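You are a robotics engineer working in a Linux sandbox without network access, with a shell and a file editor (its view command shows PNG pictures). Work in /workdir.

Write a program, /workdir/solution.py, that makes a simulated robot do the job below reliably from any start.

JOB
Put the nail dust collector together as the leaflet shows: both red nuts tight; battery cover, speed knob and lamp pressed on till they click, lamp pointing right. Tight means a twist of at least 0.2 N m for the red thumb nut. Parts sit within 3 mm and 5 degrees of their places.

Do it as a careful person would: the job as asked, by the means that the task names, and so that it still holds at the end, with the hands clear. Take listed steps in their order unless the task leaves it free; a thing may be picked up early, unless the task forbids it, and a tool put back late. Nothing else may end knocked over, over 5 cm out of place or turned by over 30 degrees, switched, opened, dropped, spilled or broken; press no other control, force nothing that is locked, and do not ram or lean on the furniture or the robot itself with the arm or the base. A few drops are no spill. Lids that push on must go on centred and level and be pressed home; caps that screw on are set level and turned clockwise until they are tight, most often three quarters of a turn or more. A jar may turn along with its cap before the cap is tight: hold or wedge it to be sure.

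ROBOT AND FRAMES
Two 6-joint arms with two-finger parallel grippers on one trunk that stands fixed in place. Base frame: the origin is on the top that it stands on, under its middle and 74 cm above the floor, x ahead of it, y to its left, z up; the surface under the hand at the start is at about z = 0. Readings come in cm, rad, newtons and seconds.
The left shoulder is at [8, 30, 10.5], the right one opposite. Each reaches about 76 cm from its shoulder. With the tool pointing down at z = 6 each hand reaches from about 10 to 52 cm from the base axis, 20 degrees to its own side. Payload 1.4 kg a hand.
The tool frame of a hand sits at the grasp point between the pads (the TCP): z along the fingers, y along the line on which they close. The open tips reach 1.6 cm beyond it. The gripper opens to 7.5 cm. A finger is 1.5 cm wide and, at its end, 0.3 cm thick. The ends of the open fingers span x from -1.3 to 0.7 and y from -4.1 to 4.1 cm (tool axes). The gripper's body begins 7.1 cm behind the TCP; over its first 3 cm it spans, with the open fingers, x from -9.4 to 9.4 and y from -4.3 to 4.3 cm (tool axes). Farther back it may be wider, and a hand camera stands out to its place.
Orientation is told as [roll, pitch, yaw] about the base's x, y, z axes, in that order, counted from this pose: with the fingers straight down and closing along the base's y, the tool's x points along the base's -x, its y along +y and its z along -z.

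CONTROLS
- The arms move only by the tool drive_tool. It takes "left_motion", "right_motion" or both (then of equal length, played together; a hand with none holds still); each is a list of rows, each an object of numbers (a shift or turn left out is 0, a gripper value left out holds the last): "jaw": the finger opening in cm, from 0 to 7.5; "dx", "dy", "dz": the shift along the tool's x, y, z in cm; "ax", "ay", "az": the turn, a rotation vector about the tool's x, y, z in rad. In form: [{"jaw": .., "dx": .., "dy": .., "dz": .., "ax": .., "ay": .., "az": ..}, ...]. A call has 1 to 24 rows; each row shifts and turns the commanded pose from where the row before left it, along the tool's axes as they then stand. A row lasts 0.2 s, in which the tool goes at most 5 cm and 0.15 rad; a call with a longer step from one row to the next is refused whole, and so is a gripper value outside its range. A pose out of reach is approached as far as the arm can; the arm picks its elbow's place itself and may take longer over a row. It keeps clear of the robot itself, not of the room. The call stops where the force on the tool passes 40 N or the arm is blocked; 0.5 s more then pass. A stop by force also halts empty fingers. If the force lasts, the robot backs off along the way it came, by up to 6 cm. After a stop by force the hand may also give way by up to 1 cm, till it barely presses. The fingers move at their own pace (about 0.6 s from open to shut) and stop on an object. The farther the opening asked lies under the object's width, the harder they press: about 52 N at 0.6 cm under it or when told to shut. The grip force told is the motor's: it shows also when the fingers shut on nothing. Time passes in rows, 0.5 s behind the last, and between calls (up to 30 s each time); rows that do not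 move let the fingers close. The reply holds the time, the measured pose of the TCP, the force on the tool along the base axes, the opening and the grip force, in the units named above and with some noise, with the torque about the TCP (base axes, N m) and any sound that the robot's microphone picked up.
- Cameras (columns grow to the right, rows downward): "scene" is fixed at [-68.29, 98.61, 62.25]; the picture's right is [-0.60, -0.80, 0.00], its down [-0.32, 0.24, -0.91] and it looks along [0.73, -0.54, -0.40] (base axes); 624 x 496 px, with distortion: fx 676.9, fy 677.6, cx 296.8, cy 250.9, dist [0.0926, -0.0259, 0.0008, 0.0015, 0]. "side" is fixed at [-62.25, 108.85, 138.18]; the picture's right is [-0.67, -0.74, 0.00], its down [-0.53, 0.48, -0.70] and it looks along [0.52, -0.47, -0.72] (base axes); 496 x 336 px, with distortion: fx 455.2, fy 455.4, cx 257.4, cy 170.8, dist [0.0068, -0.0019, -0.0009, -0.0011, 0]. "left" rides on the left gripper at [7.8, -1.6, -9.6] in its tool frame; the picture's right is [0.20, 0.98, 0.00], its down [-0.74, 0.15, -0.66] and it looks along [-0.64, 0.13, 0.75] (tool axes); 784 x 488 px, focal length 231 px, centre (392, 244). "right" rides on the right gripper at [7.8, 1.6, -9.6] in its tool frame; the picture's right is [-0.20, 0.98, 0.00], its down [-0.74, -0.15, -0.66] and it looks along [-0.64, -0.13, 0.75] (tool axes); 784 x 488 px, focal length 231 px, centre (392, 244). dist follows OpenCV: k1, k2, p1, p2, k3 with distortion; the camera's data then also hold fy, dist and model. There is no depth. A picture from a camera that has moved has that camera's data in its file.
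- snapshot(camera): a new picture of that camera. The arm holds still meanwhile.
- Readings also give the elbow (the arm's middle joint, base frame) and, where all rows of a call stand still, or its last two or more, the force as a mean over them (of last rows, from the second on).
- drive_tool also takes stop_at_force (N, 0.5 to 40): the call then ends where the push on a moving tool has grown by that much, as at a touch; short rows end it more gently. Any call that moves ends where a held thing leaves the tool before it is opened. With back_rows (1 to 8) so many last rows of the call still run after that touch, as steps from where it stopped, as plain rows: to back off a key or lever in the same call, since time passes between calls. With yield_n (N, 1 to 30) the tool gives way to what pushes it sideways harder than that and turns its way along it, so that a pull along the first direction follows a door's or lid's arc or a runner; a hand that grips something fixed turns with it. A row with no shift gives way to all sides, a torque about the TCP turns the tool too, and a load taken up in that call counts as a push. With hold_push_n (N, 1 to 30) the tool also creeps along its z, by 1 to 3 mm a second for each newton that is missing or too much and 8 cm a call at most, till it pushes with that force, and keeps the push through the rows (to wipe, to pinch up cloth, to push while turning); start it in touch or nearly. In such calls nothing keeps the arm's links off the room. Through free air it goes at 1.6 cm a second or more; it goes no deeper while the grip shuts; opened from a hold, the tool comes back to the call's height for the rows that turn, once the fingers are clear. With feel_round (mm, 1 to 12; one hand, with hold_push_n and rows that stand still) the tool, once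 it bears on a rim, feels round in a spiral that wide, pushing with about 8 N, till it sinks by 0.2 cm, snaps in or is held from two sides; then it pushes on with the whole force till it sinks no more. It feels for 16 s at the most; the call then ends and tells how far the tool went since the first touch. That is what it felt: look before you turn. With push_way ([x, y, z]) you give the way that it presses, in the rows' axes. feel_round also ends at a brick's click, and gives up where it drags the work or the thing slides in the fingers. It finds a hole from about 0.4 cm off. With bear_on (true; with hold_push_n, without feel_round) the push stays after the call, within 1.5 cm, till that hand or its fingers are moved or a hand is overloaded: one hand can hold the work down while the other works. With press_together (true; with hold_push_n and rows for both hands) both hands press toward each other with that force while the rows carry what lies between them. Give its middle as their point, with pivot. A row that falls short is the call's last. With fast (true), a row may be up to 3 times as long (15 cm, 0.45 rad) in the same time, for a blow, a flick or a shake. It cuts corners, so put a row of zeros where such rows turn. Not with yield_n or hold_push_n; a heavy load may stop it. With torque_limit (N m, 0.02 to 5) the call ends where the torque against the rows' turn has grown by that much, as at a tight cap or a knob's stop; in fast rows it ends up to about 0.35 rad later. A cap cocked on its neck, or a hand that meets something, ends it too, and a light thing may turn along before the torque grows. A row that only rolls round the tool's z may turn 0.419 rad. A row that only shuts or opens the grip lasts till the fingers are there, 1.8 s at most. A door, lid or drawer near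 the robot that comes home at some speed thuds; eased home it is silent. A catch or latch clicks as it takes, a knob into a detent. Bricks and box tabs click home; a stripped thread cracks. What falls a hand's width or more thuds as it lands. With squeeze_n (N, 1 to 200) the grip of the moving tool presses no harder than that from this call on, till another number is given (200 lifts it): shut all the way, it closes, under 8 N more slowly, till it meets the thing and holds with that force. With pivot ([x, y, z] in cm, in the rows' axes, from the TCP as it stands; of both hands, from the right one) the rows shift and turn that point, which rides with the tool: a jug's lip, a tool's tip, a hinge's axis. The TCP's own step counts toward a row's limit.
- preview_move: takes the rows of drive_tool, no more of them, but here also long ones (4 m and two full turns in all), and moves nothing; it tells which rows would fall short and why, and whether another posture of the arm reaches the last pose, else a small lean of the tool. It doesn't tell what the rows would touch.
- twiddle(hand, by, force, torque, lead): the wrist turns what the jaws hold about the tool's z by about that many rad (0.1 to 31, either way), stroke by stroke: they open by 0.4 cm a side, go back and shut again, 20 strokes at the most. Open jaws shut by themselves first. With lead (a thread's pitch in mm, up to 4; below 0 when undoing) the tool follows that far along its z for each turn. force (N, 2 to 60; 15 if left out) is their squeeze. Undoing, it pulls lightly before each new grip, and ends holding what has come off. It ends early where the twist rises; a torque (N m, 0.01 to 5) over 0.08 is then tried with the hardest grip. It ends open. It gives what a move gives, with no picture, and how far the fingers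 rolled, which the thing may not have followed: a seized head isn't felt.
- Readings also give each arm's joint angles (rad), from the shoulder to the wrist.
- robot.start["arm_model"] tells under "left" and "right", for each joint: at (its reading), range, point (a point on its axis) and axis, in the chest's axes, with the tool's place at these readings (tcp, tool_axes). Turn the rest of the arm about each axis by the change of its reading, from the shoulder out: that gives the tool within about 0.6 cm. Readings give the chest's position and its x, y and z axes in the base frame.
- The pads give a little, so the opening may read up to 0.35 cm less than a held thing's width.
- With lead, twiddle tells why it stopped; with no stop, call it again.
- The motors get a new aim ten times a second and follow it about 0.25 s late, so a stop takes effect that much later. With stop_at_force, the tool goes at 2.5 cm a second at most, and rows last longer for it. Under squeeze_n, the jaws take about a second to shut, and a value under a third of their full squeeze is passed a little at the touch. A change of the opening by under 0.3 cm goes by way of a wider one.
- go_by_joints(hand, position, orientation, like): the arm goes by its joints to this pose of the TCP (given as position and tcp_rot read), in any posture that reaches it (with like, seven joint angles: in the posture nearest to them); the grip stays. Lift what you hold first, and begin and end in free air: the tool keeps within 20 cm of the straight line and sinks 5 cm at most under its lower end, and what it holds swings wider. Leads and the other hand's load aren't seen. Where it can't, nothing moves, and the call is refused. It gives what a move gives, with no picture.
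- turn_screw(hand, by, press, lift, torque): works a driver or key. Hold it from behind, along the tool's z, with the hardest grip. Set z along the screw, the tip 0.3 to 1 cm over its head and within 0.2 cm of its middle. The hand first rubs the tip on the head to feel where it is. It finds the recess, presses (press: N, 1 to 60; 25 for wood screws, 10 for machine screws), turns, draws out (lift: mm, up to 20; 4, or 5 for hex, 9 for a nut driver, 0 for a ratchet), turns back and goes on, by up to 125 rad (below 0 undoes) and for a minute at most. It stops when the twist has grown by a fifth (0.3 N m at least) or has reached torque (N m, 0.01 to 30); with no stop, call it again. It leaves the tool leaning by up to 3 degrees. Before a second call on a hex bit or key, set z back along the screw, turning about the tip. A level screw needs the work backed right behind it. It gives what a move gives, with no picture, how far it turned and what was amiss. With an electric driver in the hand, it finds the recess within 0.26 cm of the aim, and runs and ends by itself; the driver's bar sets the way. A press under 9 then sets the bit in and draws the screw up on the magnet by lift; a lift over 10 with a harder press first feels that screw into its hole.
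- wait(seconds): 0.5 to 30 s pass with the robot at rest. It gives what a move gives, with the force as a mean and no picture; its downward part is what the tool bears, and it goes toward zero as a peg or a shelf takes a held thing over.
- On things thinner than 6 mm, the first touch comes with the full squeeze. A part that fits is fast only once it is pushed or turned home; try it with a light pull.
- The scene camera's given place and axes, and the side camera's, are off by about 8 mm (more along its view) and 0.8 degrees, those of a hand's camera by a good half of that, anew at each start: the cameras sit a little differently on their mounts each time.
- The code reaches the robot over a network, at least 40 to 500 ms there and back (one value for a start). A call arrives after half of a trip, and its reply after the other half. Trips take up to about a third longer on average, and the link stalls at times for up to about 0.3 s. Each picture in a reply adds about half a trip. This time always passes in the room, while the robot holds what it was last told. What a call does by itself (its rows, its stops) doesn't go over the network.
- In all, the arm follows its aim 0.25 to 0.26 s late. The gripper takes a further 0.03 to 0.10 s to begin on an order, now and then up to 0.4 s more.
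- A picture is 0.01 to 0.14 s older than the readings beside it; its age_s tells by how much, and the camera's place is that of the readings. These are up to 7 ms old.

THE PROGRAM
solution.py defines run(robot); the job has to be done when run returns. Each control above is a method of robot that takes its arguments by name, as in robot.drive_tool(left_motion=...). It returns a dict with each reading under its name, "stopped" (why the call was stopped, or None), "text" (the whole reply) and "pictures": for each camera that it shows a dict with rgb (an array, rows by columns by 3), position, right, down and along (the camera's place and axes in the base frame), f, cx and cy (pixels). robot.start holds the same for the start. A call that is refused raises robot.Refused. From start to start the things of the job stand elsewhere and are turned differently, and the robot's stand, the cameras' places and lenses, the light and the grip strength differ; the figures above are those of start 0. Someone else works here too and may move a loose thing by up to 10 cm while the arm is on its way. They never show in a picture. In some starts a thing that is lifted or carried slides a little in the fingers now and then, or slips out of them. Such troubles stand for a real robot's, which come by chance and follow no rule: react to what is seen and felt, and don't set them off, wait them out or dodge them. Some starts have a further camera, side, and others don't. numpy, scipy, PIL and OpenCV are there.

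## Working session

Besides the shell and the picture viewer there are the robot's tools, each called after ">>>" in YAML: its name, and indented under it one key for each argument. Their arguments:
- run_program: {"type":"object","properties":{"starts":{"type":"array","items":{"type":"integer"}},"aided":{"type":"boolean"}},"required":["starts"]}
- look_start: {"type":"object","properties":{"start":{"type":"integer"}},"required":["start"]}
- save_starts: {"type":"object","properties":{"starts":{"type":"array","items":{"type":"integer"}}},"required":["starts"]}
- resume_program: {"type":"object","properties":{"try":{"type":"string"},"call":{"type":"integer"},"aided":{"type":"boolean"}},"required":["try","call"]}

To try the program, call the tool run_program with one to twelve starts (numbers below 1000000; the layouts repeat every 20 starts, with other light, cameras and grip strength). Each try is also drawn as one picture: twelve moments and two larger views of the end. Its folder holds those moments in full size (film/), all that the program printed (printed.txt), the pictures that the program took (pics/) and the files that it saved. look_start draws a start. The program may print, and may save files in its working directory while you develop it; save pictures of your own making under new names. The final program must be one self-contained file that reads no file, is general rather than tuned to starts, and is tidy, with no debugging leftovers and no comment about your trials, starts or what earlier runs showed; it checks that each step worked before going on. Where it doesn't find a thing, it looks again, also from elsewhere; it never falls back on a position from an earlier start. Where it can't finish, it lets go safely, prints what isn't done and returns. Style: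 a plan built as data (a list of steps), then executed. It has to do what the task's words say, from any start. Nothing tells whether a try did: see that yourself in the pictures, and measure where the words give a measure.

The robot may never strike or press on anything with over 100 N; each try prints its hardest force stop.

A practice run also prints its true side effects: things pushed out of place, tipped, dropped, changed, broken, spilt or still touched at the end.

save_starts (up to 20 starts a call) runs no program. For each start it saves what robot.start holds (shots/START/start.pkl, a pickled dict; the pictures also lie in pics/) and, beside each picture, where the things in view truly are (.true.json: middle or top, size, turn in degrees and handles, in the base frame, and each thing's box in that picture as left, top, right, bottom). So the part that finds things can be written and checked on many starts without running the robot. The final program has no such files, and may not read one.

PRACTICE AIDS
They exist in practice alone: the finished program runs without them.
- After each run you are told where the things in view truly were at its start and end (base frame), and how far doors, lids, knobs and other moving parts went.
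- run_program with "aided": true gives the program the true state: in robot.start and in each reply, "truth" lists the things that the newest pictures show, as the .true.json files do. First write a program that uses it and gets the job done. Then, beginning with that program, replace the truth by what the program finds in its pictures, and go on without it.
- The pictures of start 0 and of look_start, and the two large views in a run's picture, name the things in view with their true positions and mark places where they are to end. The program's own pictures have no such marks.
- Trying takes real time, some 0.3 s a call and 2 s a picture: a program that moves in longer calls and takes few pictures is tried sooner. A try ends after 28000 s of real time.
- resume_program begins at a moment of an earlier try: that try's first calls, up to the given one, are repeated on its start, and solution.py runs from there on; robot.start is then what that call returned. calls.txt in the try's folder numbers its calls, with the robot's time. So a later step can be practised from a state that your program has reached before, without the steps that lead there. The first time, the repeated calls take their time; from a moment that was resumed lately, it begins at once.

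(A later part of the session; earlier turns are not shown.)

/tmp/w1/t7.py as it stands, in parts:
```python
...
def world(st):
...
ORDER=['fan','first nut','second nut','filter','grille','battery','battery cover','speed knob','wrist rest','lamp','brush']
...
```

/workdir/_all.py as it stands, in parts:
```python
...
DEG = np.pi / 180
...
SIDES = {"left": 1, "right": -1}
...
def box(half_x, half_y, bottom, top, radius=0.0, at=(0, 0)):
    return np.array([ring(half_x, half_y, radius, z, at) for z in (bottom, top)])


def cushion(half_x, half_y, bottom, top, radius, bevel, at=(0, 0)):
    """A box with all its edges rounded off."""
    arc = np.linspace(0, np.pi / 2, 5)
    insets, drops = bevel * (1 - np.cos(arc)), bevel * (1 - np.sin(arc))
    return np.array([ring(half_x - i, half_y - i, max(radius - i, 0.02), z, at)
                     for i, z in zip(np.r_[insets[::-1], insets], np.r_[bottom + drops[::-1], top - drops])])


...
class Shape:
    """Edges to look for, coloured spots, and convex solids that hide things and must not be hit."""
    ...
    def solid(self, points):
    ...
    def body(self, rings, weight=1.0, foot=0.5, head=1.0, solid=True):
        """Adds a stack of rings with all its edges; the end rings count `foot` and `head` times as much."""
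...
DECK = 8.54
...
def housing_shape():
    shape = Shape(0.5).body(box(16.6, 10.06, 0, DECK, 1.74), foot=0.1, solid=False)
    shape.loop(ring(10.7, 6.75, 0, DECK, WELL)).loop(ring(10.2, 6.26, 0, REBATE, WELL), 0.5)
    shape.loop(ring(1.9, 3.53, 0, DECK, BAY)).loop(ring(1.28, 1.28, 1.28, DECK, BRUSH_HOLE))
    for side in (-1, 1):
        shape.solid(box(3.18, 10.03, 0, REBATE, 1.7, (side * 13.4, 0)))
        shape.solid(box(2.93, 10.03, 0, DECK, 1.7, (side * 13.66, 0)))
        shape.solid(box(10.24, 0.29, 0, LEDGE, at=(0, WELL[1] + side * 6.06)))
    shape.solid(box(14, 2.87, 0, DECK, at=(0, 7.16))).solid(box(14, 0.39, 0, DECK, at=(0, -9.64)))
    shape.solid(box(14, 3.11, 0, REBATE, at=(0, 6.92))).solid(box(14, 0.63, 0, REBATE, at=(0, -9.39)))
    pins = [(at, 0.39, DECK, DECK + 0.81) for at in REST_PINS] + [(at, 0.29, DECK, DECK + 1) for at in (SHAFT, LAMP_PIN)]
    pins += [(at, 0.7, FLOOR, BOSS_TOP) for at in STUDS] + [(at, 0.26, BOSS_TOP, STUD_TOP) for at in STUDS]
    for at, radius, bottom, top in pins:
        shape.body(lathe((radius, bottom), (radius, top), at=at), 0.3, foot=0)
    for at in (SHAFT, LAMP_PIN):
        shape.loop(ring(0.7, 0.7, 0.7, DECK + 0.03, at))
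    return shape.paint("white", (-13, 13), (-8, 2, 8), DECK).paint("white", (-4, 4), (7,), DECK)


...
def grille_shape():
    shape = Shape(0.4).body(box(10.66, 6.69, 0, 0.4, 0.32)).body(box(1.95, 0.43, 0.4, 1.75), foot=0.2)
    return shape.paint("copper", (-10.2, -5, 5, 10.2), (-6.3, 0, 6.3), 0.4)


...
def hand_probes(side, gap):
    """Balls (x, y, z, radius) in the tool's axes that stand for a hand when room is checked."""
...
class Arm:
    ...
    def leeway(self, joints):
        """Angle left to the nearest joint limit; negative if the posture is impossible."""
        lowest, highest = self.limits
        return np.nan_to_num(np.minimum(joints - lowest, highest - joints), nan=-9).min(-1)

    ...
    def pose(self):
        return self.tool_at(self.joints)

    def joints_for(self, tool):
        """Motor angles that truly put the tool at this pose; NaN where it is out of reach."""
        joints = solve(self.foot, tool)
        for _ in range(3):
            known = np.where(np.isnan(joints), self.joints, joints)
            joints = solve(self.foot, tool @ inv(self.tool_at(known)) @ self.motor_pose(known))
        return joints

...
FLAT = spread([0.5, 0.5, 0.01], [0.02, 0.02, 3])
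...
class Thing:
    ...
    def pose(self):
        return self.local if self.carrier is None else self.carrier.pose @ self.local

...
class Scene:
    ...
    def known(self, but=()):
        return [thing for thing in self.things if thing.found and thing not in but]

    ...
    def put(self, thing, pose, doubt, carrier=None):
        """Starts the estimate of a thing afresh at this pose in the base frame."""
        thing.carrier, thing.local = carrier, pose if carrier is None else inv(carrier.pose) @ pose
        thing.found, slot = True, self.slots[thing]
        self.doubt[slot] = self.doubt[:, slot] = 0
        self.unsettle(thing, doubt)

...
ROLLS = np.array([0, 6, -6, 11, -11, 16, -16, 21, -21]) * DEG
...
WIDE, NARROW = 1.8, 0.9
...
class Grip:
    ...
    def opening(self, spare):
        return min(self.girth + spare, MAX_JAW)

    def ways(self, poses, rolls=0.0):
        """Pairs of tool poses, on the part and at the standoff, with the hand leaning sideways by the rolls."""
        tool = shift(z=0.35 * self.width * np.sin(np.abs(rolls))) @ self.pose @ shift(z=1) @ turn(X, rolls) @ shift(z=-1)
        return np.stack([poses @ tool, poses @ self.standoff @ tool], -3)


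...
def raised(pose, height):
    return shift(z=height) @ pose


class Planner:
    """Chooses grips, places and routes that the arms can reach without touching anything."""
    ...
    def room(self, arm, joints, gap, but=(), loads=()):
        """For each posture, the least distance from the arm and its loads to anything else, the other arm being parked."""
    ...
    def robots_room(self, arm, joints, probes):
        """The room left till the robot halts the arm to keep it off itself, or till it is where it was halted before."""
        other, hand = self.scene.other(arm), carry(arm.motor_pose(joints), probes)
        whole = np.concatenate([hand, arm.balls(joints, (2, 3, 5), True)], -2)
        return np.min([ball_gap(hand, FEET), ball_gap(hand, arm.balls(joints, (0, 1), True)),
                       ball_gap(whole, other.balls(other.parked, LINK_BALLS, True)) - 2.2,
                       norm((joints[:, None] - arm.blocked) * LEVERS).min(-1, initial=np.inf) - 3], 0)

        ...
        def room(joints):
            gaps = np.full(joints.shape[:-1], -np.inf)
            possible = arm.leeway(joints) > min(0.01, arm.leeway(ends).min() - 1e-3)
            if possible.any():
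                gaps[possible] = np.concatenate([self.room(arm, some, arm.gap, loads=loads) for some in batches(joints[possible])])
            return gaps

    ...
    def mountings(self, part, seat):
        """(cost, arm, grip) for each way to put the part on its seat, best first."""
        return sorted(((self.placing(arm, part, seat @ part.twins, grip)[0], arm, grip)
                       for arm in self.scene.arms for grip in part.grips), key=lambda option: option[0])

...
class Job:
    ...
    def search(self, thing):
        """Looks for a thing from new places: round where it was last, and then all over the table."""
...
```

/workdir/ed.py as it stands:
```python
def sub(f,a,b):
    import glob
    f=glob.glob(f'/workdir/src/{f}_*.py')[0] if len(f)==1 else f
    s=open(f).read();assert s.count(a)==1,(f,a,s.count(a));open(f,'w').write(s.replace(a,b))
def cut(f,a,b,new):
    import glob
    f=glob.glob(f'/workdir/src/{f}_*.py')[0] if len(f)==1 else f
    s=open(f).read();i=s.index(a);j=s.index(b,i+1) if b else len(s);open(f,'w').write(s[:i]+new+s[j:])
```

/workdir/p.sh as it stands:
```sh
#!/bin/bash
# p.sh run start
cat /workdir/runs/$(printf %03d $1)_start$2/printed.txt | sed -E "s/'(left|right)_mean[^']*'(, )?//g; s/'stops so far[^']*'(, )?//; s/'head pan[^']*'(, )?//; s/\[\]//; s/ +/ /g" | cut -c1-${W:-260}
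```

View /workdir/v/a.png

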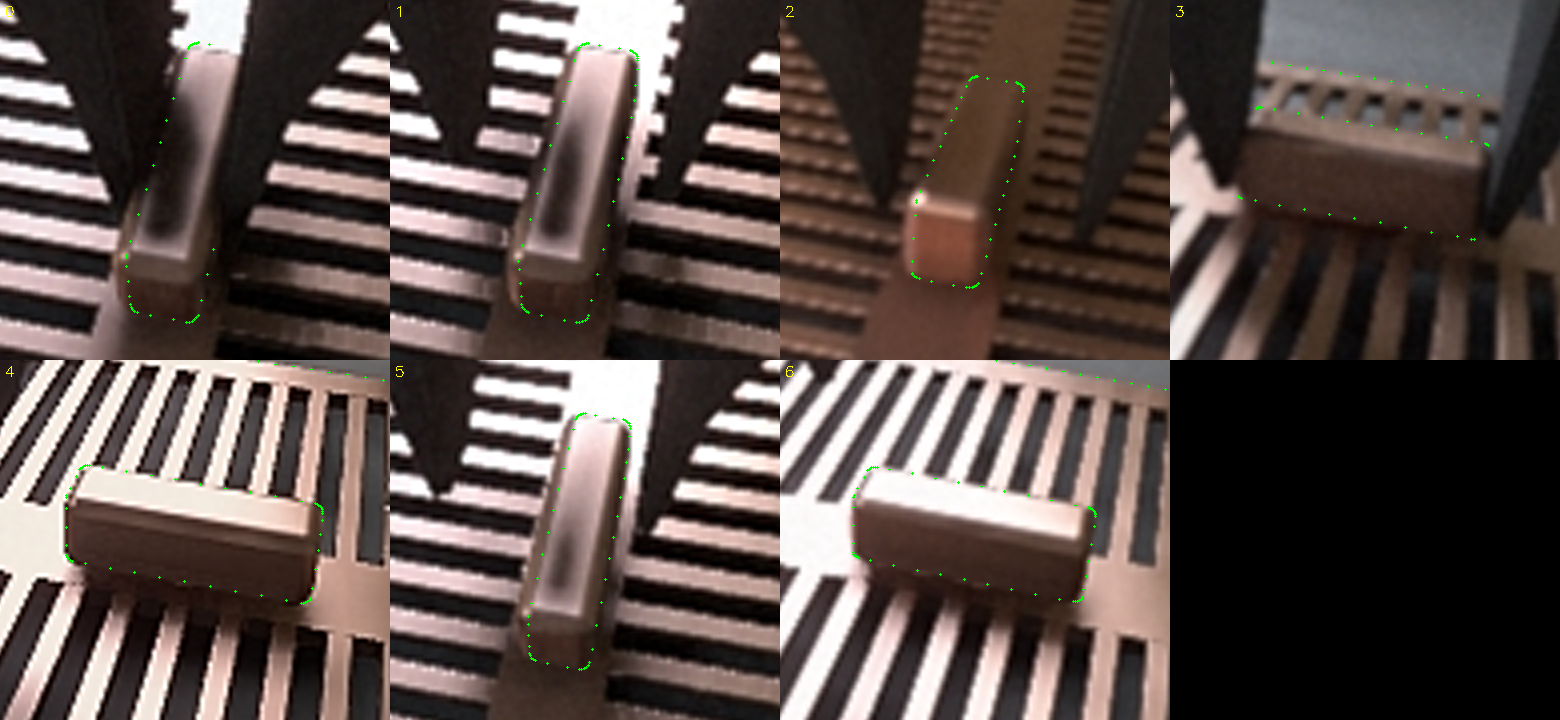

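```bash
cd /workdir && python - <<'E'
from ed import *
sub('c',"shape = Shape(0.4).body(box(10.66, 6.69, 0, 0.4, 0.32)).body(box(1.95, 0.43, 0.4, 1.75), foot=0.2)",
"shape = Shape(0.4).body(box(10.65, 6.68, 0, 0.39, 0.32)).body(cushion(1.98, 0.5, 0.39, 1.76, 0.28, 0.25), 0.7, foot=0)")
sub('c',"shape.solid(box(2.93, 10.03, 0, DECK, 1.7, (side * 13.66, 0)))","shape.solid(box(2.85, 10.03, 0, DECK, 1.7, (side * 13.74, 0)))")
sub('c',"shape.solid(box(14, 2.87, 0, DECK, at=(0, 7.16))).solid(box(14, 0.39, 0, DECK, at=(0, -9.64)))","shape.solid(box(14, 2.8, 0, DECK, at=(0, 7.24))).solid(box(14, 0.32, 0, DECK, at=(0, -9.71)))")
E
sed -i 's/for R in \[.*/for R in [(5,4,3,2.5,2.5,2.5),(3.5,3,2.5,2.5)]:/' t26.py
(python t26.py "battery cover" > /tmp/o1 2>&1 & python t26.py grille > /tmp/o2 2>&1; wait; cat /tmp/o1 /tmp/o2)
```

```text
36
(5, 4, 3, 2.5, 2.5, 2.5) seated accepted 1.00 steady [ 0.78  0.86  0.92  0.95  0.97] gain [-0.04 -0.01 -0.00  0.01  0.08] chi>25 0.00 rise [-0.01  0.03  0.11]
(5, 4, 3, 2.5, 2.5, 2.5) raised accepted 0.61 steady [ 0.01  0.48  0.66  0.90  0.94] gain [-0.93 -0.73  0.01  0.29  0.72] chi>25 0.03 rise [-0.19 -0.06  0.85]
(5, 4, 3, 2.5, 2.5, 2.5) tilted accepted 0.31 steady [ 0.17  0.34  0.52  0.71  0.92] gain [-0.01  0.09  0.35  0.55  0.77] chi>25 0.19 rise [ 0.05  0.71  0.89]
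(3.5, 3, 2.5, 2.5) seated accepted 1.00 steady [ 0.78  0.85  0.92  0.95  0.97] gain [-0.05 -0.01 -0.00  0.01  0.07] chi>25 0.00 rise [-0.01  0.03  0.11]
(3.5, 3, 2.5, 2.5) raised accepted 0.61 steady [ 0.01  0.47  0.69  0.90  0.94] gain [-0.93 -0.77  0.01  0.29  0.71] chi>25 0.03 rise [-0.19 -0.06  0.86]
(3.5, 3, 2.5, 2.5) tilted accepted 0.28 steady [ 0.17  0.30  0.44  0.68  0.85] gain [-0.00  0.16  0.42  0.61  0.77] chi>25 0.08 rise [ 0.05  0.71  0.89]
39
(5, 4, 3, 2.5, 2.5, 2.5) seated accepted 0.90 steady [ 0.48  0.82  0.87  0.90  0.95] gain [-0.11 -0.03 -0.00  0.02  0.28] chi>25 0.00 rise [ 0.01  0.08  0.47]
(5, 4, 3, 2.5, 2.5, 2.5) raised accepted 0.18 steady [ 0.00  0.31  0.41  0.51  0.66] gain [-0.17 -0.06  0.13  0.26  0.44] chi>25 0.05 rise [ 0.00  0.17  1.39]
(5, 4, 3, 2.5, 2.5, 2.5) tilted accepted 0.72 steady [ 0.40  0.65  0.76  0.84  0.91] gain [-0.19 -0.05  0.00  0.09  0.25] chi>25 0.05 rise [ 0.04  0.20  0.95]
(3.5, 3, 2.5, 2.5) seated accepted 0.92 steady [ 0.48  0.78  0.85  0.90  0.98] gain [-0.10 -0.04 -0.00  0.04  0.21] chi>25 0.00 rise [ 0.00  0.08  0.52]
(3.5, 3, 2.5, 2.5) raised accepted 0.28 steady [ 0.00  0.30  0.40  0.51  0.66] gain [-0.22 -0.10  0.02  0.20  0.35] chi>25 0.05 rise [-0.00  0.12  1.08]
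(3.5, 3, 2.5, 2.5) tilted accepted 0.69 steady [ 0.32  0.62  0.73  0.83  0.91] gain [-0.13 -0.07  0.02  0.11  0.27] chi>25 0.03 rise [ 0.01  0.19  1.05]
```

```bash
cd /workdir && W=210 bash p.sh 28 42 | sed -n '/=== STEP 11/,/=== STEP 12/p' | head -36 | sed -E 's/housing.*(rest [^|]*).*/\1/' ; cat t7.py
```

```text
=== STEP 11 place wrist rest cpu 104
STATE s11 call 466
 > wrist rest PICK right 8 -16 4.74 T[ 41.62 -39.81] z-8.54 yaw-98 tilt0
 #467 t875.7 r [ 54.47 -46.02 13.86] F [6.1, -1.1, 2.5] [0.0, 0.09, -0.02] g 3.54 0.0 
 #468 t876.8 r [ 54.55 -46.09 13.53] F [3.0, -0.8, 1.6] [-0.03, 0.01, 0.01] g 6.54 0.1 
 look #469 nudge [-0.01 0.02 0.03 0.02 -0.09 -0.03] rest 0.88/0.82/707| lamp 0.66/0.74/289
 #470 t879.3 r [ 56.89 -48.61 5.98] F [8.0, -3.8, 1.2] [0.03, 0.04, 0.06] g 6.54 0.1 
 look #471 nudge [-0.04 -0.00 0.02 -0.00 -0.04 0.01] rest 0.90/0.69/709| lamp 0.70/0.52/201
 #472 t881.4 r [ 56.87 -48.63 2.28] F [8.9, -5.2, 2.3] [0.06, 0.07, 0.04] g 6.51 0.0 
 look #473 nudge [ 0.00 0.03 0.02 0.06 0.07 0.03] rest 0.77/0.79/758| lamp 0.54/0.54/137
 #474 t882.8 r [ 56.84 -48.73 2.29] F [4.1, -1.9, 0.9] [-0.01, 0.09, 0.0] g 6.51 0.0 
 #475 t883.6 r [ 56.87 -48.72 2.29] F [1.9, -1.3, -0.3] [-0.02, 0.07, 0.06] g 6.54 0.1 
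 #476 t884.5 r [ 57.07 -48.78 2.40] F [4.1, -1.5, 0.2] [0.05, 0.02, 0.02] g 6.54 0.0 
 #477 t885.4 r [ 56.97 -48.82 2.45] F [-4.4, 2.1, -1.9] [-0.08, 0.04, -0.04] g 6.54 0.1 
 #478 t887.0 r [ 57.07 -48.84 2.64] F [-0.8, -0.1, -0.4] [-0.01, 0.03, -0.04] g 5.19 55.7 {'squeeze_n': 200} 
 #479 t888.5 r [ 56.68 -48.78 3.58] F [-2.2, 1.0, -1.4] [0.0, 0.0, -0.01] g 5.19 55.3 
place wrist rest: the wrist rest is not where it should be
 #480 t889.5 r [ 56.89 -48.87 3.95] F [-1.1, -0.3, -0.8] [-0.02, -0.01, 0.01] g 6.09 0.0 
 #481 t895.2 r [ 34.53 -53.84 20.18] F [0.4, 0.1, -0.6] [0.07, 0.02, -0.03] g 6.09 0.0 
 look #482 nudge [ 0.01 0.02 -0.02 -0.16 -0.03 0.11] brush 0.83/0.94/184| rest 0.92/0.93/606[-0.01 0.65 -1.24 13.91 -1.05 1.63]
 #483 t899.1 r [ 44.10 -46.19 25.71] F [0.6, -0.1, -0.3] [-0.06, 0.04, -0.02] g 6.09 0.1 
 look #484 nudge [-0.01 0.04 -0.03 0.02 0.05 -0.10] rest 0.96/0.88/426[ 0.05 0.11 -0.01 0.28 0.50 -0.44]
 #485 t903.6 r [ 40.85 -42.77 20.04] F [5.3, -2.0, 4.1] [0.06, 0.07, -0.03] g 6.09 0.0 
 look #486 nudge [ 0.02 0.02 0.02 -0.13 0.05 0.06] brush 0.75/0.92/258| rest 0.90/0.88/444[ 0.02 -0.04 -0.09 0.08 0.09 -0.05]
 #487 t905.9 r [ 33.11 -30.15 20.09] F [-2.7, 1.0, -2.5] [0.0, -0.07, -0.02] g 6.09 0.0 
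 look #488 nudge [-0.05 0.06 -0.02 -0.07 0.12 -0.13] rest 0.87/0.77/340
 > wrist rest FOUND [ 0.79 0.79 0.79 0.79] [ 57.42 -48.27 -0.01] T[ 41.18 -39.73] z-8.54 yaw-99 tilt0
 > wrist rest JUDGE [ 41.31 -39.14 -8.55 -0.23 -0.35 81.75] -8.53 False T[ 41.18 -39.73] z-8.54 yaw-99 tilt0
place wrist rest: the wrist rest or its seat is out of reach
place wrist rest: the wrist rest or its seat is out of reach
=== FAILED 11
STATE fail11 call 488
 #489 t911.4 r [ 18.76 -49.89 24.27] F [1.0, -0.8, 0.6] [0.01, 0.03, -0.04] g 6.09 0.1 
=== STEP 12 press on lamp cpu 110
from dev import *
def world(st):
    S=pickle.load(open(f'shots/{st}/start.pkl','rb'));it=[]
    for f in glob.glob(f'shots/{st}/pics/*.true.json'): it+=json.load(open(f))['things']
    arms=[Arm(h,S) for h in SIDES];parts=make_parts();H=Thing('housing',housing_shape());Lf=Thing('leaflet',leaflet_shape());sc=Scene(arms,[H,Lf]+parts);tr=truths(it)
    if st==0: tr.append(('knob',shift(30.1,5.4)))
    if st in(10,13,19): tr.append(('leaflet',shift(60,-22)@turn(Z,-np.pi/2)))
    for k,P in tr: sc.put([t for t in sc.things if t.name.split()[-1]==k and t.local is None][0],P,FLAT)
    for a in arms: a.joints=a.aim=a.parked
    if os.environ.get('ERR'):
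        E=pickle.load(open('errs.pkl','rb'));g=np.random.default_rng([st,int(os.environ['ERR'])])
        for a in arms: a.errors=E[g.integers(len(E))]
        print('  zero',[a.errors[3:6]/DEG for a in arms])
    return sc,arms,H,parts
ORDER=['fan','first nut','second nut','filter','grille','battery','battery cover','speed knob','wrist rest','lamp','brush']
if __name__=='__main__':
  for st in map(int,sys.argv[1:]):
    sc,arms,H,parts=world(st);pl=Planner(sc);out=[];t=time.time();parts={p.name:p for p in parts}
    def go(a,T):
        j=a.joints_for(T)
        for o in arms:
            if o is not a and o.aim is not o.parked: pl.route(o,o.parked);o.aim=o.joints=o.parked
        pl.route(a,j);a.joints=a.aim=j
    def jump(a,T): a.joints=a.aim=a.joints_for(T);assert a.leeway(a.joints)>0,'jump'
    for n in ORDER:
        p=parts[n];seat=H.pose@p.seat;txt=n.split()[-1][:3]+' '
        try:
            M=pl.mountings(p,seat);best=M[0][0];O=[(min(c,best+DETOUR),a,g) for c,a,g in M]
            for k in range(3):
                c,a,g,r=pl.picking(p,p.pose,O);assert a,'nopick %.1f'%best;txt+=f"{a.hand[0]}{g.tilt/DEG:.0f}"+(f"/{r/DEG:.0f}" if r else '')+'L'*(g.width!=p.grips[0].width)+(f"w{np.arctan2(-g.pose[0,1],g.pose[1,1])/DEG:.0f}" if n=='lamp' else '')+(f"({c:.0f})" if c>6.5 else '')
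                W=g.ways(p.pose,r);a.gap=g.opening(WIDE);go(a,W[1]);jump(a,W[0]);a.gap=g.width;jump(a,raised(a.pose,2));sc.put(p,a.pose@inv(g.pose),FLAT,a);p.grip=g
                c,P=pl.placing(a,p,seat@p.twins,g)
                if c<best+DETOUR+1: break
                P=pl.resting_place(a,p,M);go(a,raised(P,HOVER)@g.pose);sc.put(p,P,FLAT);a.gap=g.opening(NARROW);jump(a,g.ways(P)[1]);txt+='~'
            else: raise Trouble('loop')
            go(a,raised(P,p.travel+HOVER)@g.pose);jump(a,P@g.pose);txt+=f" {c:.1f}"
            sc.put(p,P,FLAT,H);a.gap=g.opening(NARROW);jump(a,g.ways(P)[1])
            if 'nut' in n: txt+=f" S{max(len(pl.stroke(a,p,seat)) for a in arms)*6-6}"
            if n[-4:] in('lamp','over','knob'): c,a,g,r=pl.picking(p,P,[(6*g.tilt,a,g) for _,a,g in M]);txt+=f" P{g.tilt/DEG:.0f}" if a else ' NOPRESS'
        except (Trouble,AssertionError) as e:
            txt+=' !!'+str(e).upper();sc.put(p,seat,FLAT,H)
            for a in arms: a.joints=a.aim=a.parked
        out.append(txt)
    print(st,round(time.time()-t),'|'.join(out),flush=True)
```

```bash
cd /workdir && grep '!!' /tmp/w1/out.txt | cut -c1-250; cat > t29.py <<'E'
from t7 import *
st=int(sys.argv[1]);n=sys.argv[2];sc,arms,H,parts=world(st);pl=Planner(sc);parts={p.name:p for p in parts}
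for m in ORDER[:ORDER.index(n)]: sc.put(parts[m],H.pose@parts[m].seat,FLAT,H)
p=parts[n];seat=H.pose@p.seat
tw=lambda P:(P[:3,3],np.arctan2(P[1,0],P[0,0])/DEG)
print('part',tw(p.pose),'seat',tw(seat),[(t.name,tw(t.pose)) for t in sc.known([p]) if t.carrier is None])
M=pl.mountings(p,seat);print([(round(c,1),a.hand,round(g.tilt/DEG)) for c,a,g in M[:6]])
def why(a,poses,rolls,spare):
    out=[]
    for g in p.grips:
      for P in poses:
        for r in rolls:
            W=g.ways(P,r);J=a.joints_for(raised(W,np.array([.3,0])));lw=a.leeway(J)
            if lw.min()>-.08:
                rm=pl.room(a,np.linspace(*J,3),g.opening(spare),[p])
                out.append((min(lw.min()*10,rm.min()),a.hand,round(np.arcsin(g.pose[2,0])/DEG),round(np.arctan2(-g.pose[0,1],g.pose[1,1])/DEG),round(r/DEG),lw,rm,pl.robots_room(a,J,hand_probes(SIDES[a.hand],g.opening(spare))),J[0]))
    for o in sorted(out,key=lambda o:-o[0])[:6]: print(*o[1:])
for a in arms:
    if M[0][0]==np.inf: why(a,seat@p.twins,[0.],NARROW)
    else: why(a,p.pose@p.twins,ROLLS,WIDE)
E
ERR=2 python t29.py 0 "wrist rest"; ERR=1 python t29.py 4 lamp
```

```text
4 43 fan l0 0.7|nut r39/-11(10)~l0 0.9 S198|nut l21 1.5 S66|fil l0 0.8|gri l14 1.2|bat r28 2.2|cov r28 2.0 P0|kno r0~l14 1.4 P0|res l0 1.5|lam  !!NOPICK INF|bru l21 1.4
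0 31 fan l0 0.7|nut r34 2.2 S126|nut r0~l0 1.0 S126|fil l0 1.0|gri l21L 1.5|bat l14 1.8|cov r0~l7 1.5 P0|kno l0 1.6 P0|res  !!NOPICK INF|lam r21w-0 1.7 P0|bru l28 1.7
4 56 fan l0 0.9|nut r16~l0 0.9 S198|nut l21 1.5 S66|fil l0 0.8|gri l14 1.2|bat r28 2.2|cov r28 2.0 P0|kno r0~l14 1.5 P0|res l0 1.5|lam  !!NOPICK INF|bru l21 1.4
13 52 fan r0 0.7|nut r0 1.0 S102|nut  !!NOPICK 0.9|fil r0 0.9|gri l34 2.0|bat r0 1.7|cov r0 1.6 P0|kno r0 1.2 P0|res r34 2.5|lam r32w135(7)~l28w-0 1.8 P16|bru r14 1.6
  zero [array([-2.03, -0.96, -1.83]), array([-1.66, -0.84, -0.77])]
part (array([ 58.20, -13.60,   0.00]), np.float64(-165.0)) seat (array([ 22.41,  28.02,   8.54]), np.float64(85.0)) [('housing', (array([ 29.50,  27.40,   0.00]), np.float64(85.0))), ('leaflet', (array([ 57.60,  19.50,   0.00]), np.float64(-82.0))), ('brush', (array([  7.60, -14.90,   0.00]), np.float64(-162.0))), ('lamp', (array([ 23.67, -13.50,   0.00]), np.float64(-42.0)))]
[(inf, 'left', 0), (inf, 'left', 7), (inf, 'left', 14), (inf, 'left', 21), (inf, 'left', 28), (inf, 'left', 34)]
left 0 0 0 [ 0.16  0.03] [ 1.10  2.85  3.00] [ 6.23  6.90] [-0.38 -0.34  2.16  1.37  0.02  1.30]
left -7 0 0 [ 0.15  0.02] [ 1.10  2.85  3.00] [ 6.16  6.85] [-0.26 -0.37  2.16  1.38  0.14  1.42]
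left 0 0 0 [ 0.15  0.02] [ 1.10  2.85  3.00] [ 6.21  6.74] [ 0.10 -0.37  2.18  1.38  0.01 -1.36]
left 8 0 0 [ 0.15  0.01] [ 1.10  2.84  3.00] [ 6.37  6.96] [ 0.24 -0.33  2.18  1.38  0.14 -1.22]
left 8 0 0 [ 0.15  0.01] [ 1.10  2.84  3.00] [ 6.39  6.99] [-0.51 -0.29  2.15  1.39 -0.11  1.17]
left -7 0 0 [ 0.14  0.00] [ 1.10  2.85  3.00] [ 6.12  6.64] [-0.02 -0.38  2.17  1.40 -0.11 -1.49]
  zero [array([ 1.73,  1.23, -2.14]), array([-2.03, -0.96, -1.83])]
part (array([ 29.74, -40.33,   0.00]), np.float64(-174.0)) seat (array([ 19.10,  28.08,   8.59]), np.float64(4.0)) [('housing', (array([ 33.10,  23.50,   0.00]), np.float64(4.0))), ('leaflet', (array([ 61.90,   7.20,   0.00]), np.float64(-90.0))), ('brush', (array([ 16.00,   3.40,   0.00]), np.float64(139.0)))]
[(inf, 'left', 0), (inf, 'left', 14), (inf, 'left', 21), (inf, 'left', 28), (inf, 'left', 34), (inf, 'left', 34)]
left -28 0 0 [ 0.26  0.00] [ 0.33  2.18  3.00] [ 0.33  3.41] [-0.27 -0.91  2.32  1.24 -0.18 -0.27]
left -21 0 0 [ 0.23 -0.02] [ 0.74  2.05  2.92] [ 0.74  2.92] [-0.20 -0.78  2.28  1.27 -0.12 -0.21]
left -34 0 0 [ 0.28 -0.04] [ 0.20  2.22  3.00] [ 0.20  4.14] [-0.38 -1.02  2.36  1.22 -0.26 -0.34]
left -14 0 0 [ 0.19 -0.05] [ 1.32  1.90  2.85] [ 1.32  2.85] [-0.15 -0.66  2.23  1.31 -0.07 -0.17]
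left 16 -105 0 [ 0.01 -0.07] [ 0.77  1.98  3.00] [ 4.68  5.49] [-0.80 -0.44  2.22  1.50 -0.24  0.99]
left -34 -15 0 [ 0.31  0.07] [-2.18 -0.30  0.28] [-2.18  0.28] [-0.09 -1.04  2.37  1.20  0.03  0.12]
```

```bash
cd /workdir && ERR=2 python t29.py 13 "second nut"; ERR=1 python t29.py 4 "first nut";  ERR=1 python t29.py 1 "second nut"
```

```text
  zero [array([-0.23,  0.59, -2.07]), array([ 3.31,  0.67,  0.83])]
part (array([ 16.40, -31.80,   0.00]), np.float64(-141.0)) seat (array([ 28.52, -26.54,   3.30]), np.float64(-90.0)) [('housing', (array([ 31.00, -20.60,   0.00]), np.float64(-90.0))), ('leaflet', (array([ 60.00, -22.00,   0.00]), np.float64(-90.0))), ('filter', (array([ 20.70,  11.50,   0.00]), np.float64(4.0))), ('grille', (array([ 43.90,  13.10,   0.00]), np.float64(-86.0))), ('battery cover', (array([ 36.20, -47.60,   0.00]), np.float64(-154.0))), ('battery', (array([  8.40, -63.60,   0.00]), np.float64(29.000000000000004))), ('brush', (array([ 47.70, -15.40,   0.00]), np.float64(55.0))), ('wrist rest', (array([ 55.60, -49.10,   0.00]), np.float64(17.000000000000004))), ('speed knob', (array([ 21.80, -44.10,   0.00]), np.float64(-17.000000000000004))), ('lamp', (array([ 53.15, -61.79,   0.00]), np.float64(74.0)))]
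[(np.float64(0.9), 'right', 0), (np.float64(1.1), 'right', 7), (np.float64(1.3), 'right', 8), (np.float64(1.3), 'right', 14), (np.float64(1.6), 'right', 21), (np.float64(1.7), 'right', 16)]
left 39 0 21 [ 0.15  0.15] [-0.62 -0.62 -0.62] [ 0.53  0.90] [-1.20  1.13  0.80  0.72  0.63 -1.87]
left 39 0 6 [-0.01 -0.08] [-0.77 -0.55 -0.62] [ 1.15  1.77] [-1.20  1.28  0.46  1.03  0.62 -2.00]
left -39 0 16 [ 0.17  0.05] [-1.09 -0.86 -0.59] [-1.09 -0.47] [-1.33  1.10  0.64  0.72  0.35  0.10]
left 32 0 21 [ 0.19  0.16] [-1.13 -0.99 -0.72] [-1.13 -0.72] [-1.22  1.13  0.71  0.82  0.51 -1.83]
left -39 0 21 [ 0.41  0.34] [-1.20 -1.13 -1.15] [-1.20 -1.15] [-1.34  0.99  0.88  0.53  0.26 -0.12]
left 32 0 11 [-0.01 -0.01] [-1.36 -0.57 -0.58] [-0.17  0.22] [-1.24  1.14  0.67  0.91  0.46 -2.03]
right 32 0 -6 [ 0.39  0.28] [ 0.03  0.14  0.56] [ 0.37  0.90] [-1.02 -0.04  2.51  1.09 -0.30  0.34]
right 39 0 -16 [ 0.35  0.25] [-0.03  0.11  0.52] [ 0.20  0.52] [-1.02  0.16  2.44  1.13 -0.36  0.10]
right 24 0 -16 [ 0.41  0.31] [-0.05 -0.07  0.04] [-0.01  0.04] [-0.99 -0.16  2.55  1.07 -0.34  0.15]
right 16 0 -11 [ 0.43  0.33] [-0.09 -0.02 -0.02] [ 0.13  0.64] [-0.86 -0.33  2.58  1.05 -0.26  0.27]
right 32 0 16 [ 0.33  0.23] [-0.14 -0.15 -0.14] [-0.13  0.45] [-1.05  0.02  2.50  1.15 -0.22  0.73]
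right 16 0 21 [ 0.29  0.19] [-0.15 -0.14 -0.06] [-0.07  0.26] [-0.95 -0.21  2.55  1.18 -0.13  1.16]
  zero [array([ 1.73,  1.23, -2.14]), array([-2.03, -0.96, -1.83])]
part (array([ 13.00, -33.40,   0.00]), np.float64(3.0)) seat (array([ 27.35,  20.62,   3.30]), np.float64(4.0)) [('housing', (array([ 33.10,  23.50,   0.00]), np.float64(4.0))), ('leaflet', (array([ 61.90,   7.20,   0.00]), np.float64(-90.0))), ('filter', (array([ 26.70,  50.50,   0.00]), np.float64(-130.0))), ('grille', (array([ 54.20,  47.50,   0.00]), np.float64(169.0))), ('battery cover', (array([ 44.80, -33.40,   0.00]), np.float64(-144.0))), ('battery', (array([ 33.50, -30.10,   0.00]), np.float64(80.0))), ('brush', (array([ 16.00,   3.40,   0.00]), np.float64(139.0))), ('wrist rest', (array([ 34.60,   3.50,   0.00]), np.float64(24.0))), ('speed knob', (array([ 44.40, -25.40,   0.00]), np.float64(152.0))), ('second nut', (array([ 32.80, -16.80,   0.00]), np.float64(-66.0))), ('lamp', (array([ 29.74, -40.33,   0.00]), np.float64(-174.0)))]
[(np.float64(0.9), 'left', 0), (np.float64(1.1), 'left', 7), (np.float64(1.3), 'left', 8), (np.float64(1.3), 'left', 14), (np.float64(1.5), 'left', 21), (np.float64(1.8), 'left', 16)]
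left 39 0 11 [ 0.01 -0.04] [-2.19 -1.92 -1.56] [-2.19 -1.56] [-1.27  1.23  0.55  0.88  0.57 -2.01]
left 39 0 16 [-0.05 -0.05] [-2.93 -2.63 -2.18] [-2.93 -2.18] [-1.28  1.07  0.89  0.61  0.52 -2.07]
left 39 0 21 [-0.05 -0.07] [-3.05 -2.70 -2.26] [-3.05 -2.26] [-1.26  1.30  0.42  0.90  0.63 -1.82]
left 32 0 16 [-0.01 -0.01] [-3.90 -3.55 -3.06] [-3.90 -3.06] [-1.31  1.11  0.73  0.77  0.41 -2.03]
left -39 0 21 [ 0.23  0.12] [-4.73 -4.41 -4.64] [-4.73 -4.64] [-1.40  1.07  0.70  0.60  0.27 -0.09]
left 32 0 21 [-0.06 -0.06] [-4.76 -4.35 -3.76] [-4.76 -3.76] [-1.32  0.99  0.98  0.55  0.36 -2.08]
right 39 0 -16 [ 0.23  0.14] [ 0.53  0.76  0.57] [ 0.76  0.57] [-0.00  0.29  2.32  1.31  0.12 -0.42]
right 32 0 -16 [ 0.26  0.17] [ 0.49  0.71  0.68] [ 0.75  0.68] [-0.04  0.17  2.37  1.27  0.09 -0.49]
right 39 0 -21 [ 0.20  0.12] [ 0.46  0.97  0.99] [ 1.07  0.99] [-0.06  0.33  2.30  1.33  0.08 -0.46]
right 39 0 -21 [ 0.22  0.14] [ 0.46  0.52  0.60] [ 0.63  0.60] [ 0.11  0.29  2.34  1.31  0.14 -0.53]
right 39 0 -16 [ 0.25  0.16] [ 0.53  0.45  0.46] [ 0.63  0.46] [ 0.17  0.25  2.38  1.28  0.17 -0.49]
right 32 0 -21 [ 0.23  0.14] [ 0.40  0.79  0.84] [ 0.93  0.84] [-0.10  0.22  2.34  1.30  0.05 -0.54]
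  zero [array([ 1.17, -2.75,  0.08]), array([-2.50, -0.61,  0.42])]
part (array([65.10, -7.30,  0.00]), np.float64(-32.0)) seat (array([ 35.65,  16.90,   3.30]), np.float64(-86.0)) [('housing', (array([ 37.70,  23.00,   0.00]), np.float64(-86.0))), ('leaflet', (array([ 63.10,  18.80,   0.00]), np.float64(-90.0))), ('filter', (array([ 20.70,  50.10,   0.00]), np.float64(-177.0))), ('grille', (array([ 51.40,  56.10,   0.00]), np.float64(-38.0))), ('battery cover', (array([ 37.40, -12.30,   0.00]), np.float64(75.0))), ('battery', (array([ 22.20, -25.70,   0.00]), np.float64(-78.0))), ('brush', (array([ 51.50, -33.10,   0.00]), np.float64(-72.0))), ('wrist rest', (array([ 49.30, -11.50,   0.00]), np.float64(-90.0))), ('speed knob', (array([36.60, -1.40,  0.00]), np.float64(-129.0))), ('lamp', (array([ 42.09, -26.56,   0.00]), np.float64(-12.0)))]
[(np.float64(1.0), 'left', 0), (np.float64(1.1), 'left', 7), (np.float64(1.3), 'left', 14), (np.float64(1.4), 'left', 8), (np.float64(1.5), 'left', 21), (np.float64(1.7), 'left', 16)]
right -39 0 21 [ 0.31  0.22] [ 0.49  1.16  1.17] [ 25.62  24.42] [ 0.31  1.05  0.78  0.63 -0.27 -0.72]
right 32 0 -21 [ 0.04  0.04] [ 0.40  1.40  1.90] [ 28.48  28.09] [ 0.18  1.12  0.77  0.77 -0.41  2.01]
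right -39 0 16 [ 0.23  0.12] [ 0.24  0.23  0.24] [ 23.38  21.95] [ 0.34  1.09  0.70  0.68 -0.16 -0.51]
right -39 0 -21 [ 0.30  0.22] [-0.02  0.06  0.07] [ 26.83  25.85] [ 0.39  1.05  0.78  0.63  0.28  0.72]
right 39 0 -21 [-0.00 -0.00] [ 0.46  1.46  2.46] [ 28.58  28.37] [ 0.16  1.10  0.89  0.62 -0.53  2.06]
right -39 0 -16 [ 0.23  0.12] [-0.11  0.69  0.70] [ 24.78  23.44] [ 0.37  1.09  0.70  0.68  0.17  0.51]
```

```bash
cd /workdir && W=150 bash p.sh 28 47 | sed -n '/=== STEP 3/,/=== STEP 4/p' | grep -E '^ >|tighten' | cut -c1-120 | awk 'NR<4||NR%3==0||/tighten|True/' ; W=150 bash p.sh 28 47 | grep -E '^ #(20[0-9]|21[0-4]) '; echo; W=170 bash p.sh 28 51 | sed -n '/^ #196 /,/^ #225 /p' | sed -E 's/housing.*//'
```

```text
=== STEP 3 tighten first nut cpu 71
 > first nut stroke left [109.32 -22.68] T[-0.02 -0.03] z0.60 yaw72 tilt0
 > first nut stroke 0 [-0.09 -0.01 0.10] False T[-0.02 -0.03] z0.60 yaw-60 tilt0
 > first nut stroke 3 [-0.02 -0.02 0.05] False T[-0.02 -0.03] z0.50 yaw-93 tilt0
 > first nut stroke 6 [-0.08 0.17 0.08] False T[-0.12 -0.03] z0.30 yaw-125 tilt0
 > first nut stroke 9 [ 0.01 0.29 0.07] False T[-0.12 -0.03] z0.20 yaw-159 tilt0
 > first nut stroke 12 [-0.04 -0.13 0.06] False T[-0.12 -0.03] z0.10 yaw165 tilt0
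 > first nut stroke 15 [-0.06 -0.11 0.08] False T[-0.02 -0.03] z0.00 yaw131 tilt0
 > first nut stroke 18 [-0.11 -0.06 0.14] False T[-0.02 -0.03] z0.00 yaw50 tilt0
 > first nut stroke 21 [-0.10 -0.13 0.11] False T[-0.12 -0.03] z0.00 yaw47 tilt0
 > first nut stroke 24 [-0.02 -0.03 0.14] False T[-0.02 -0.03] z0.00 yaw45 tilt0
 > first nut stroke 26 [ 0.00 -0.07 0.19] True T[-0.02 -0.03] z0.00 yaw44 tilt0
tighten first nut: the first nut does not get tight
 > first nut stroke 0 [-0.09 0.06 0.22] True T[-0.12 -0.03] z0.00 yaw44 tilt0
 > first nut JUDGE [-0.02 0.04 0.04 -0.22 0.17 -0.00] 0.04 True T[-0.12 -0.03] z0.00 yaw42 tilt0
 #200 t400.7 l [ 31.10 30.34 5.51] F [0.0, 0.1, 0.1] [-0.06, 0.0, 0.06] g 3.38 0.0 
 #201 t405.1 l [ 30.36 31.02 5.65] F [-0.3, -1.5, 0.1] [0.07, 0.04, -0.08] g 3.36 0.1 
 #202 t406.1 l [ 30.36 30.90 5.64] F [-1.6, -0.4, -0.5] [-0.08, 0.0, -0.03] g 3.38 0.0 
 #203 t407.5 l [ 30.39 30.72 5.64] F [1.0, 0.4, 0.4] [-0.07, -0.05, -0.1] g 2.51 16.2 {'squeeze_n': 20} 
 #204 t412.1 l [ 31.11 30.23 5.51] F [3.9, -1.2, 3.5] [-0.05, 0.01, 0.11] g 2.48 16.6 
 #205 t413.2 l [ 31.02 30.34 5.43] F [0.7, -0.6, 0.5] [-0.06, 0.03, 0.08] g 3.38 0.0 
 #206 t417.7 l [ 30.35 30.98 5.57] F [0.2, -0.5, -0.8] [0.05, -0.03, -0.05] g 3.38 0.0 
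 #207 t418.5 l [ 30.36 30.92 5.59] F [3.0, -0.1, 0.1] [0.01, -0.04, -0.03] g 3.38 0.0 
 #208 t419.9 l [ 30.35 30.74 5.66] F [-0.2, -0.4, 0.1] [-0.08, -0.06, 0.05] g 2.51 16.6 {'squeeze_n': 20} 
 #209 t424.4 l [ 31.11 30.30 5.54] F [0.7, -1.6, -0.3] [-0.02, -0.12, 0.11] g 2.48 16.5 
 #210 t425.4 l [ 31.08 30.28 5.50] F [0.6, 0.1, 0.2] [-0.03, 0.05, 0.06] g 3.38 0.0 
 #211 t429.8 l [ 30.31 31.06 5.68] F [-3.5, -1.3, 0.0] [0.1, -0.06, -0.07] g 3.38 0.0 
 #213 t431.3 l [ 30.37 30.91 5.68] F [1.4, 1.1, 0.2] [0.01, 0.03, -0.04] g 3.38 0.0 
 #214 t433.0 l [ 30.37 30.78 5.67] F [1.6, 0.9, 0.1] [-0.1, 0.03, 0.03] g 2.51 16.8 {'squeeze_n': 20} 

 #196 t387.2 l [33.82 -2.22 6.40] F [-0.3, -1.7, 1.1] [-0.14, 0.03, 0.03] g 2.44 18.7 
 #197 t388.1 l [33.82 -2.21 6.42] F [1.3, -3.2, 0.9] [0.06, 0.04, 0.03] g 2.44 18.7 
 > first nut stroke 10 [ 0.06 0.04 0.03] False T[-0.06 -0.06] z0.00 yaw125 tilt0
 #198 t389.2 l [33.95 -2.09 6.42] F [0.8, -1.3, 0.4] [0.0, 0.08, 0.02] g 3.44 0.2 
 #199 t394.9 l [34.25 -1.98 6.23] F [-2.7, 1.4, -0.5] [-0.02, -0.01, -0.06] g 3.44 0.0 
 #200 t395.8 l [34.26 -1.98 6.27] F [0.6, 0.0, 0.6] [-0.01, 0.01, -0.02] g 3.44 0.0 
 #201 t396.7 l [34.16 -2.07 6.33] F [3.1, -3.1, 1.4] [-0.01, -0.01, -0.08] g 3.44 0.0 
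 #202 t397.6 l [34.09 -1.99 6.04] F [1.7, -2.0, 0.5] [-0.04, 0.04, -0.04] g 3.44 0.0 
 #203 t399.1 l [34.10 -2.12 5.99] F [0.4, -0.4, -0.5] [-0.15, 0.02, -0.05] g 2.44 19.2 {'squeeze_n': 20} 
 #204 t404.5 l [33.92 -2.17 6.29] F [4.1, -7.8, 0.3] [0.35, 0.12, 0.2] g 2.44 18.4 
 #205 t405.4 l [33.92 -2.16 6.27] F [0.3, -3.1, 1.0] [-0.14, -0.03, 0.07] g 2.44 18.9 
 > first nut stroke 11 [-0.14 -0.03 0.07] False T[-0.06 -0.06] z0.00 yaw-55 tilt0
 #206 t406.8 l [33.98 -2.14 6.28] F [1.0, -2.6, -0.3] [-0.02, 0.05, 0.08] g 3.44 0.1 
 #207 t412.3 l [34.14 -1.91 6.20] F [1.1, -2.0, 0.3] [0.01, -0.02, -0.06] g 3.44 0.0 
 #208 t413.2 l [34.26 -1.93 6.30] F [1.2, -0.5, 1.3] [0.02, 0.01, -0.02] g 3.44 0.0 
 look #209 nudge [ 0.01 -0.04 -0.03 -0.10 -0.07 0.06] 
 #210 t414.8 l [34.12 -1.94 6.11] F [3.3, -1.9, 0.4] [0.04, 0.07, -0.05] g 3.44 0.0 
 #211 t416.2 l [34.15 -2.03 6.08] F [-1.4, -0.1, 1.1] [0.11, 0.03, 0.02] g 2.44 18.9 {'squeeze_n': 20} 
 #212 t420.0 l [33.70 -3.99 6.36] F [-2.6, 2.5, 0.4] [-0.02, 0.05, -0.06] g 0.0 12.4 stopped in row 16 (left hand): the held thing left the tool; the commanded pose is no
 > first nut stroke 12 [-0.02 0.05 -0.06] False T[-0.06 -0.06] z0.00 yaw-73 tilt0
 #213 t421.1 l [33.74 -3.99 6.39] F [-0.9, 0.2, 0.4] [-0.03, 0.02, 0.01] g 3.4 0.1 
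 #214 t426.6 l [33.86 -1.94 6.02] F [-0.3, -0.2, 0.4] [0.04, 0.0, -0.07] g 3.4 0.1 
 #215 t429.5 l [34.11 -1.85 5.72] F [1.6, -2.1, 0.6] [0.08, 0.0, -0.04] g 3.4 0.0 
 #216 t430.4 l [34.06 -1.92 6.02] F [1.6, -2.0, 1.8] [0.04, 0.01, -0.03] g 3.4 0.1 
 #217 t431.2 l [34.01 -1.91 5.99] F [-6.7, 4.4, -1.3] [0.0, -0.07, 0.04] g 3.4 0.1 
 #218 t432.5 l [33.97 -2.11 6.02] F [-3.2, 3.3, -0.7] [0.03, 0.09, -0.02] g 2.52 19.5 {'squeeze_n': 20} 
 #219 t438.0 l [33.84 -2.24 6.36] F [4.2, -6.6, 1.4] [0.04, 0.14, 0.28] g 2.48 18.8 
 #220 t438.9 l [33.88 -2.14 6.29] F [-1.6, 0.9, 0.1] [-0.15, -0.01, 0.27] g 2.52 19.1 
 > first nut stroke 13 [-0.15 -0.01 0.27] True T[-0.06 -0.06] z0.00 yaw-76 tilt0
 #221 t439.9 l [33.88 -2.08 6.14] F [0.5, -2.6, 0.8] [-0.06, 0.03, 0.04] g 3.4 0.0 
 #222 t445.4 l [34.00 -1.90 5.90] F [1.6, -1.8, 0.6] [0.07, -0.04, -0.1] g 3.4 0.0 
 #223 t446.3 l [34.01 -1.86 5.90] F [-1.2, 0.9, -0.7] [0.01, -0.03, -0.04] g 3.4 0.1 
 #224 t447.2 l [34.08 -1.94 5.94] F [-0.8, -0.2, 0.6] [0.08, -0.03, -0.04] g 3.4 0.1 
 #225 t448.3 l [34.08 -2.06 5.99] F [2.5, -3.9, 0.7] [0.16, -0.01, -0.04] g 2.48 50.4 {'squeeze_n': 200} 
```

```bash
cd /workdir && cat > t30.py <<'E'
import re,glob,sys
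for d in sorted(glob.glob(f'runs/{int(sys.argv[1]):03d}_start*')):
    T=open(d+'/printed.txt').read()
    for k in (3,5):
        m=re.search(f'=== STEP {k} .*?=== STEP',T,re.S)
        if not m: continue
        out=[];full=False
        for l in m.group(0).split('\n'):
            g=re.search(r'\] \[[-\d.]+, [-\d.]+, ([-\d.]+)\] g ([\d.]+) ([\d.]+)',l)
            if g and float(g.group(3))>27: out.append(('|' if 'squeeze' in l else '')+g.group(1))
            s=re.search(r'stroke (\d+) \[ *\S+ +\S+ +(\S+)\]',l)
            if s: out.append('(%d)'%round(float(s.group(2))*100))
        print(d[-2:],k,' '.join(out).replace(') (',',')[:330])
E
python t30.py 28
```

```text
40 3 (7,8,4,8,3,12,8,-2,6,-1,2,11,3,3,4,6,24) |-0.02 0.43 -0.05
40 5 (10,9,3,10,9,7,9,5,5,8,8,12,5,1,10,2,5,15) |0.0 0.31 0.35 0.53 0.02
41 3 (8,5,5,5,6,9,7,3,7,2,1,5,5,7,8,16) |-0.06 0.37 0.38 0.39 -0.02
41 5 (5,8,7,7,2,8,6,5,0,7,4,9,5,7,4,-1,4,4,12,23) |0.05 0.4 0.01
42 3 (5,6,11,7,5,7,10,7,5,8,7,6,27) |0.02 0.46 -0.03
42 5 (7,-2,7,9,10,8,7,4,-1,9,9,6,10,7,8,5,6,6,6,6,7,31) |-0.11 0.3 0.46 -0.1
43 3 (8,4,7,10,5,7,2,10,5,4,0,8,5,1,4,4,7,6,5,9,7,4,8,3,12,9,22) |0.01 0.33 0.44 -0.04
43 5 (9,11,8,3,2,5,6,4,1,5,5,10,16) |0.08 0.18 0.24 0.28 0.32 0.41 -0.02
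44 3 |0.01 -0.04
44 5 
45 3 (10,5,6,8,4,12,5,10,10,4,-2,0,8,5,12,10,12,15) |-0.08 0.35 0.51 -0.09
45 5 (11,3,4,8,11,8,9,4,8,8,9,9,8,8,4,4,9,5,4,-5,16) |-0.02 0.32 0.43 -0.15
46 3 (5,4,-1,2,7,5,6,5,4,7,6,4,7,8,7,7,24) |0.01 0.39 -0.09
46 5 |-0.03 0.02 -0.02 0.0 -0.01 0.01 -0.02 0.01
47 3 (10,5,9,5,-2,11,8,11,8,7,7,7,6,6,10,8,12,10,14,11,11,11,12,13,14,9,19,22) |0.06 0.45 -0.04
47 5 (5,8,6,5,6,3,8,13,5,14,5,10,7,9,7,4,6,7,21) |0.07 0.34 0.55 -0.02
48 3 (-1,-5,6,1,2,0,8,-8,7,5,-1,-1,10,20) |0.0 0.37 0.48 0.03
48 5 (5,1,4,1,7,6,5,13,11,12,2,9,-2,7,8,6,9,10,7,8,10,5,21) |0.03 0.26 0.29 0.32 0.47 -0.02
49 3 (8,7,10,5,6,1,12,6,6,4,8,3,14,16) |0.0 0.34 0.47 -0.05
49 5 (6,3,8,8,5,4,4,4,5,4,12,9,11,6,8,8,6,6,4,9,5,5,20) |-0.09 0.31 0.29 0.46 -0.03
51 3 (6,12,4,7,6,5,9,6,9,8,3,7,-6,27) |-0.04 0.38 0.52 0.03
51 5 (9,6,5,8,5,5,3,5,10,2,8,11,28) |0.01 0.36 0.58 -0.12
52 3 (8,7,6,6,8,8,4,8,5,6,10,8,4,3,6,3,7,2,6,17) |0.02 0.33 0.49 -0.04
52 5 (5,4,7,8,4,7,5,5,7,8,6,21) |0.03 0.4 0.01
```

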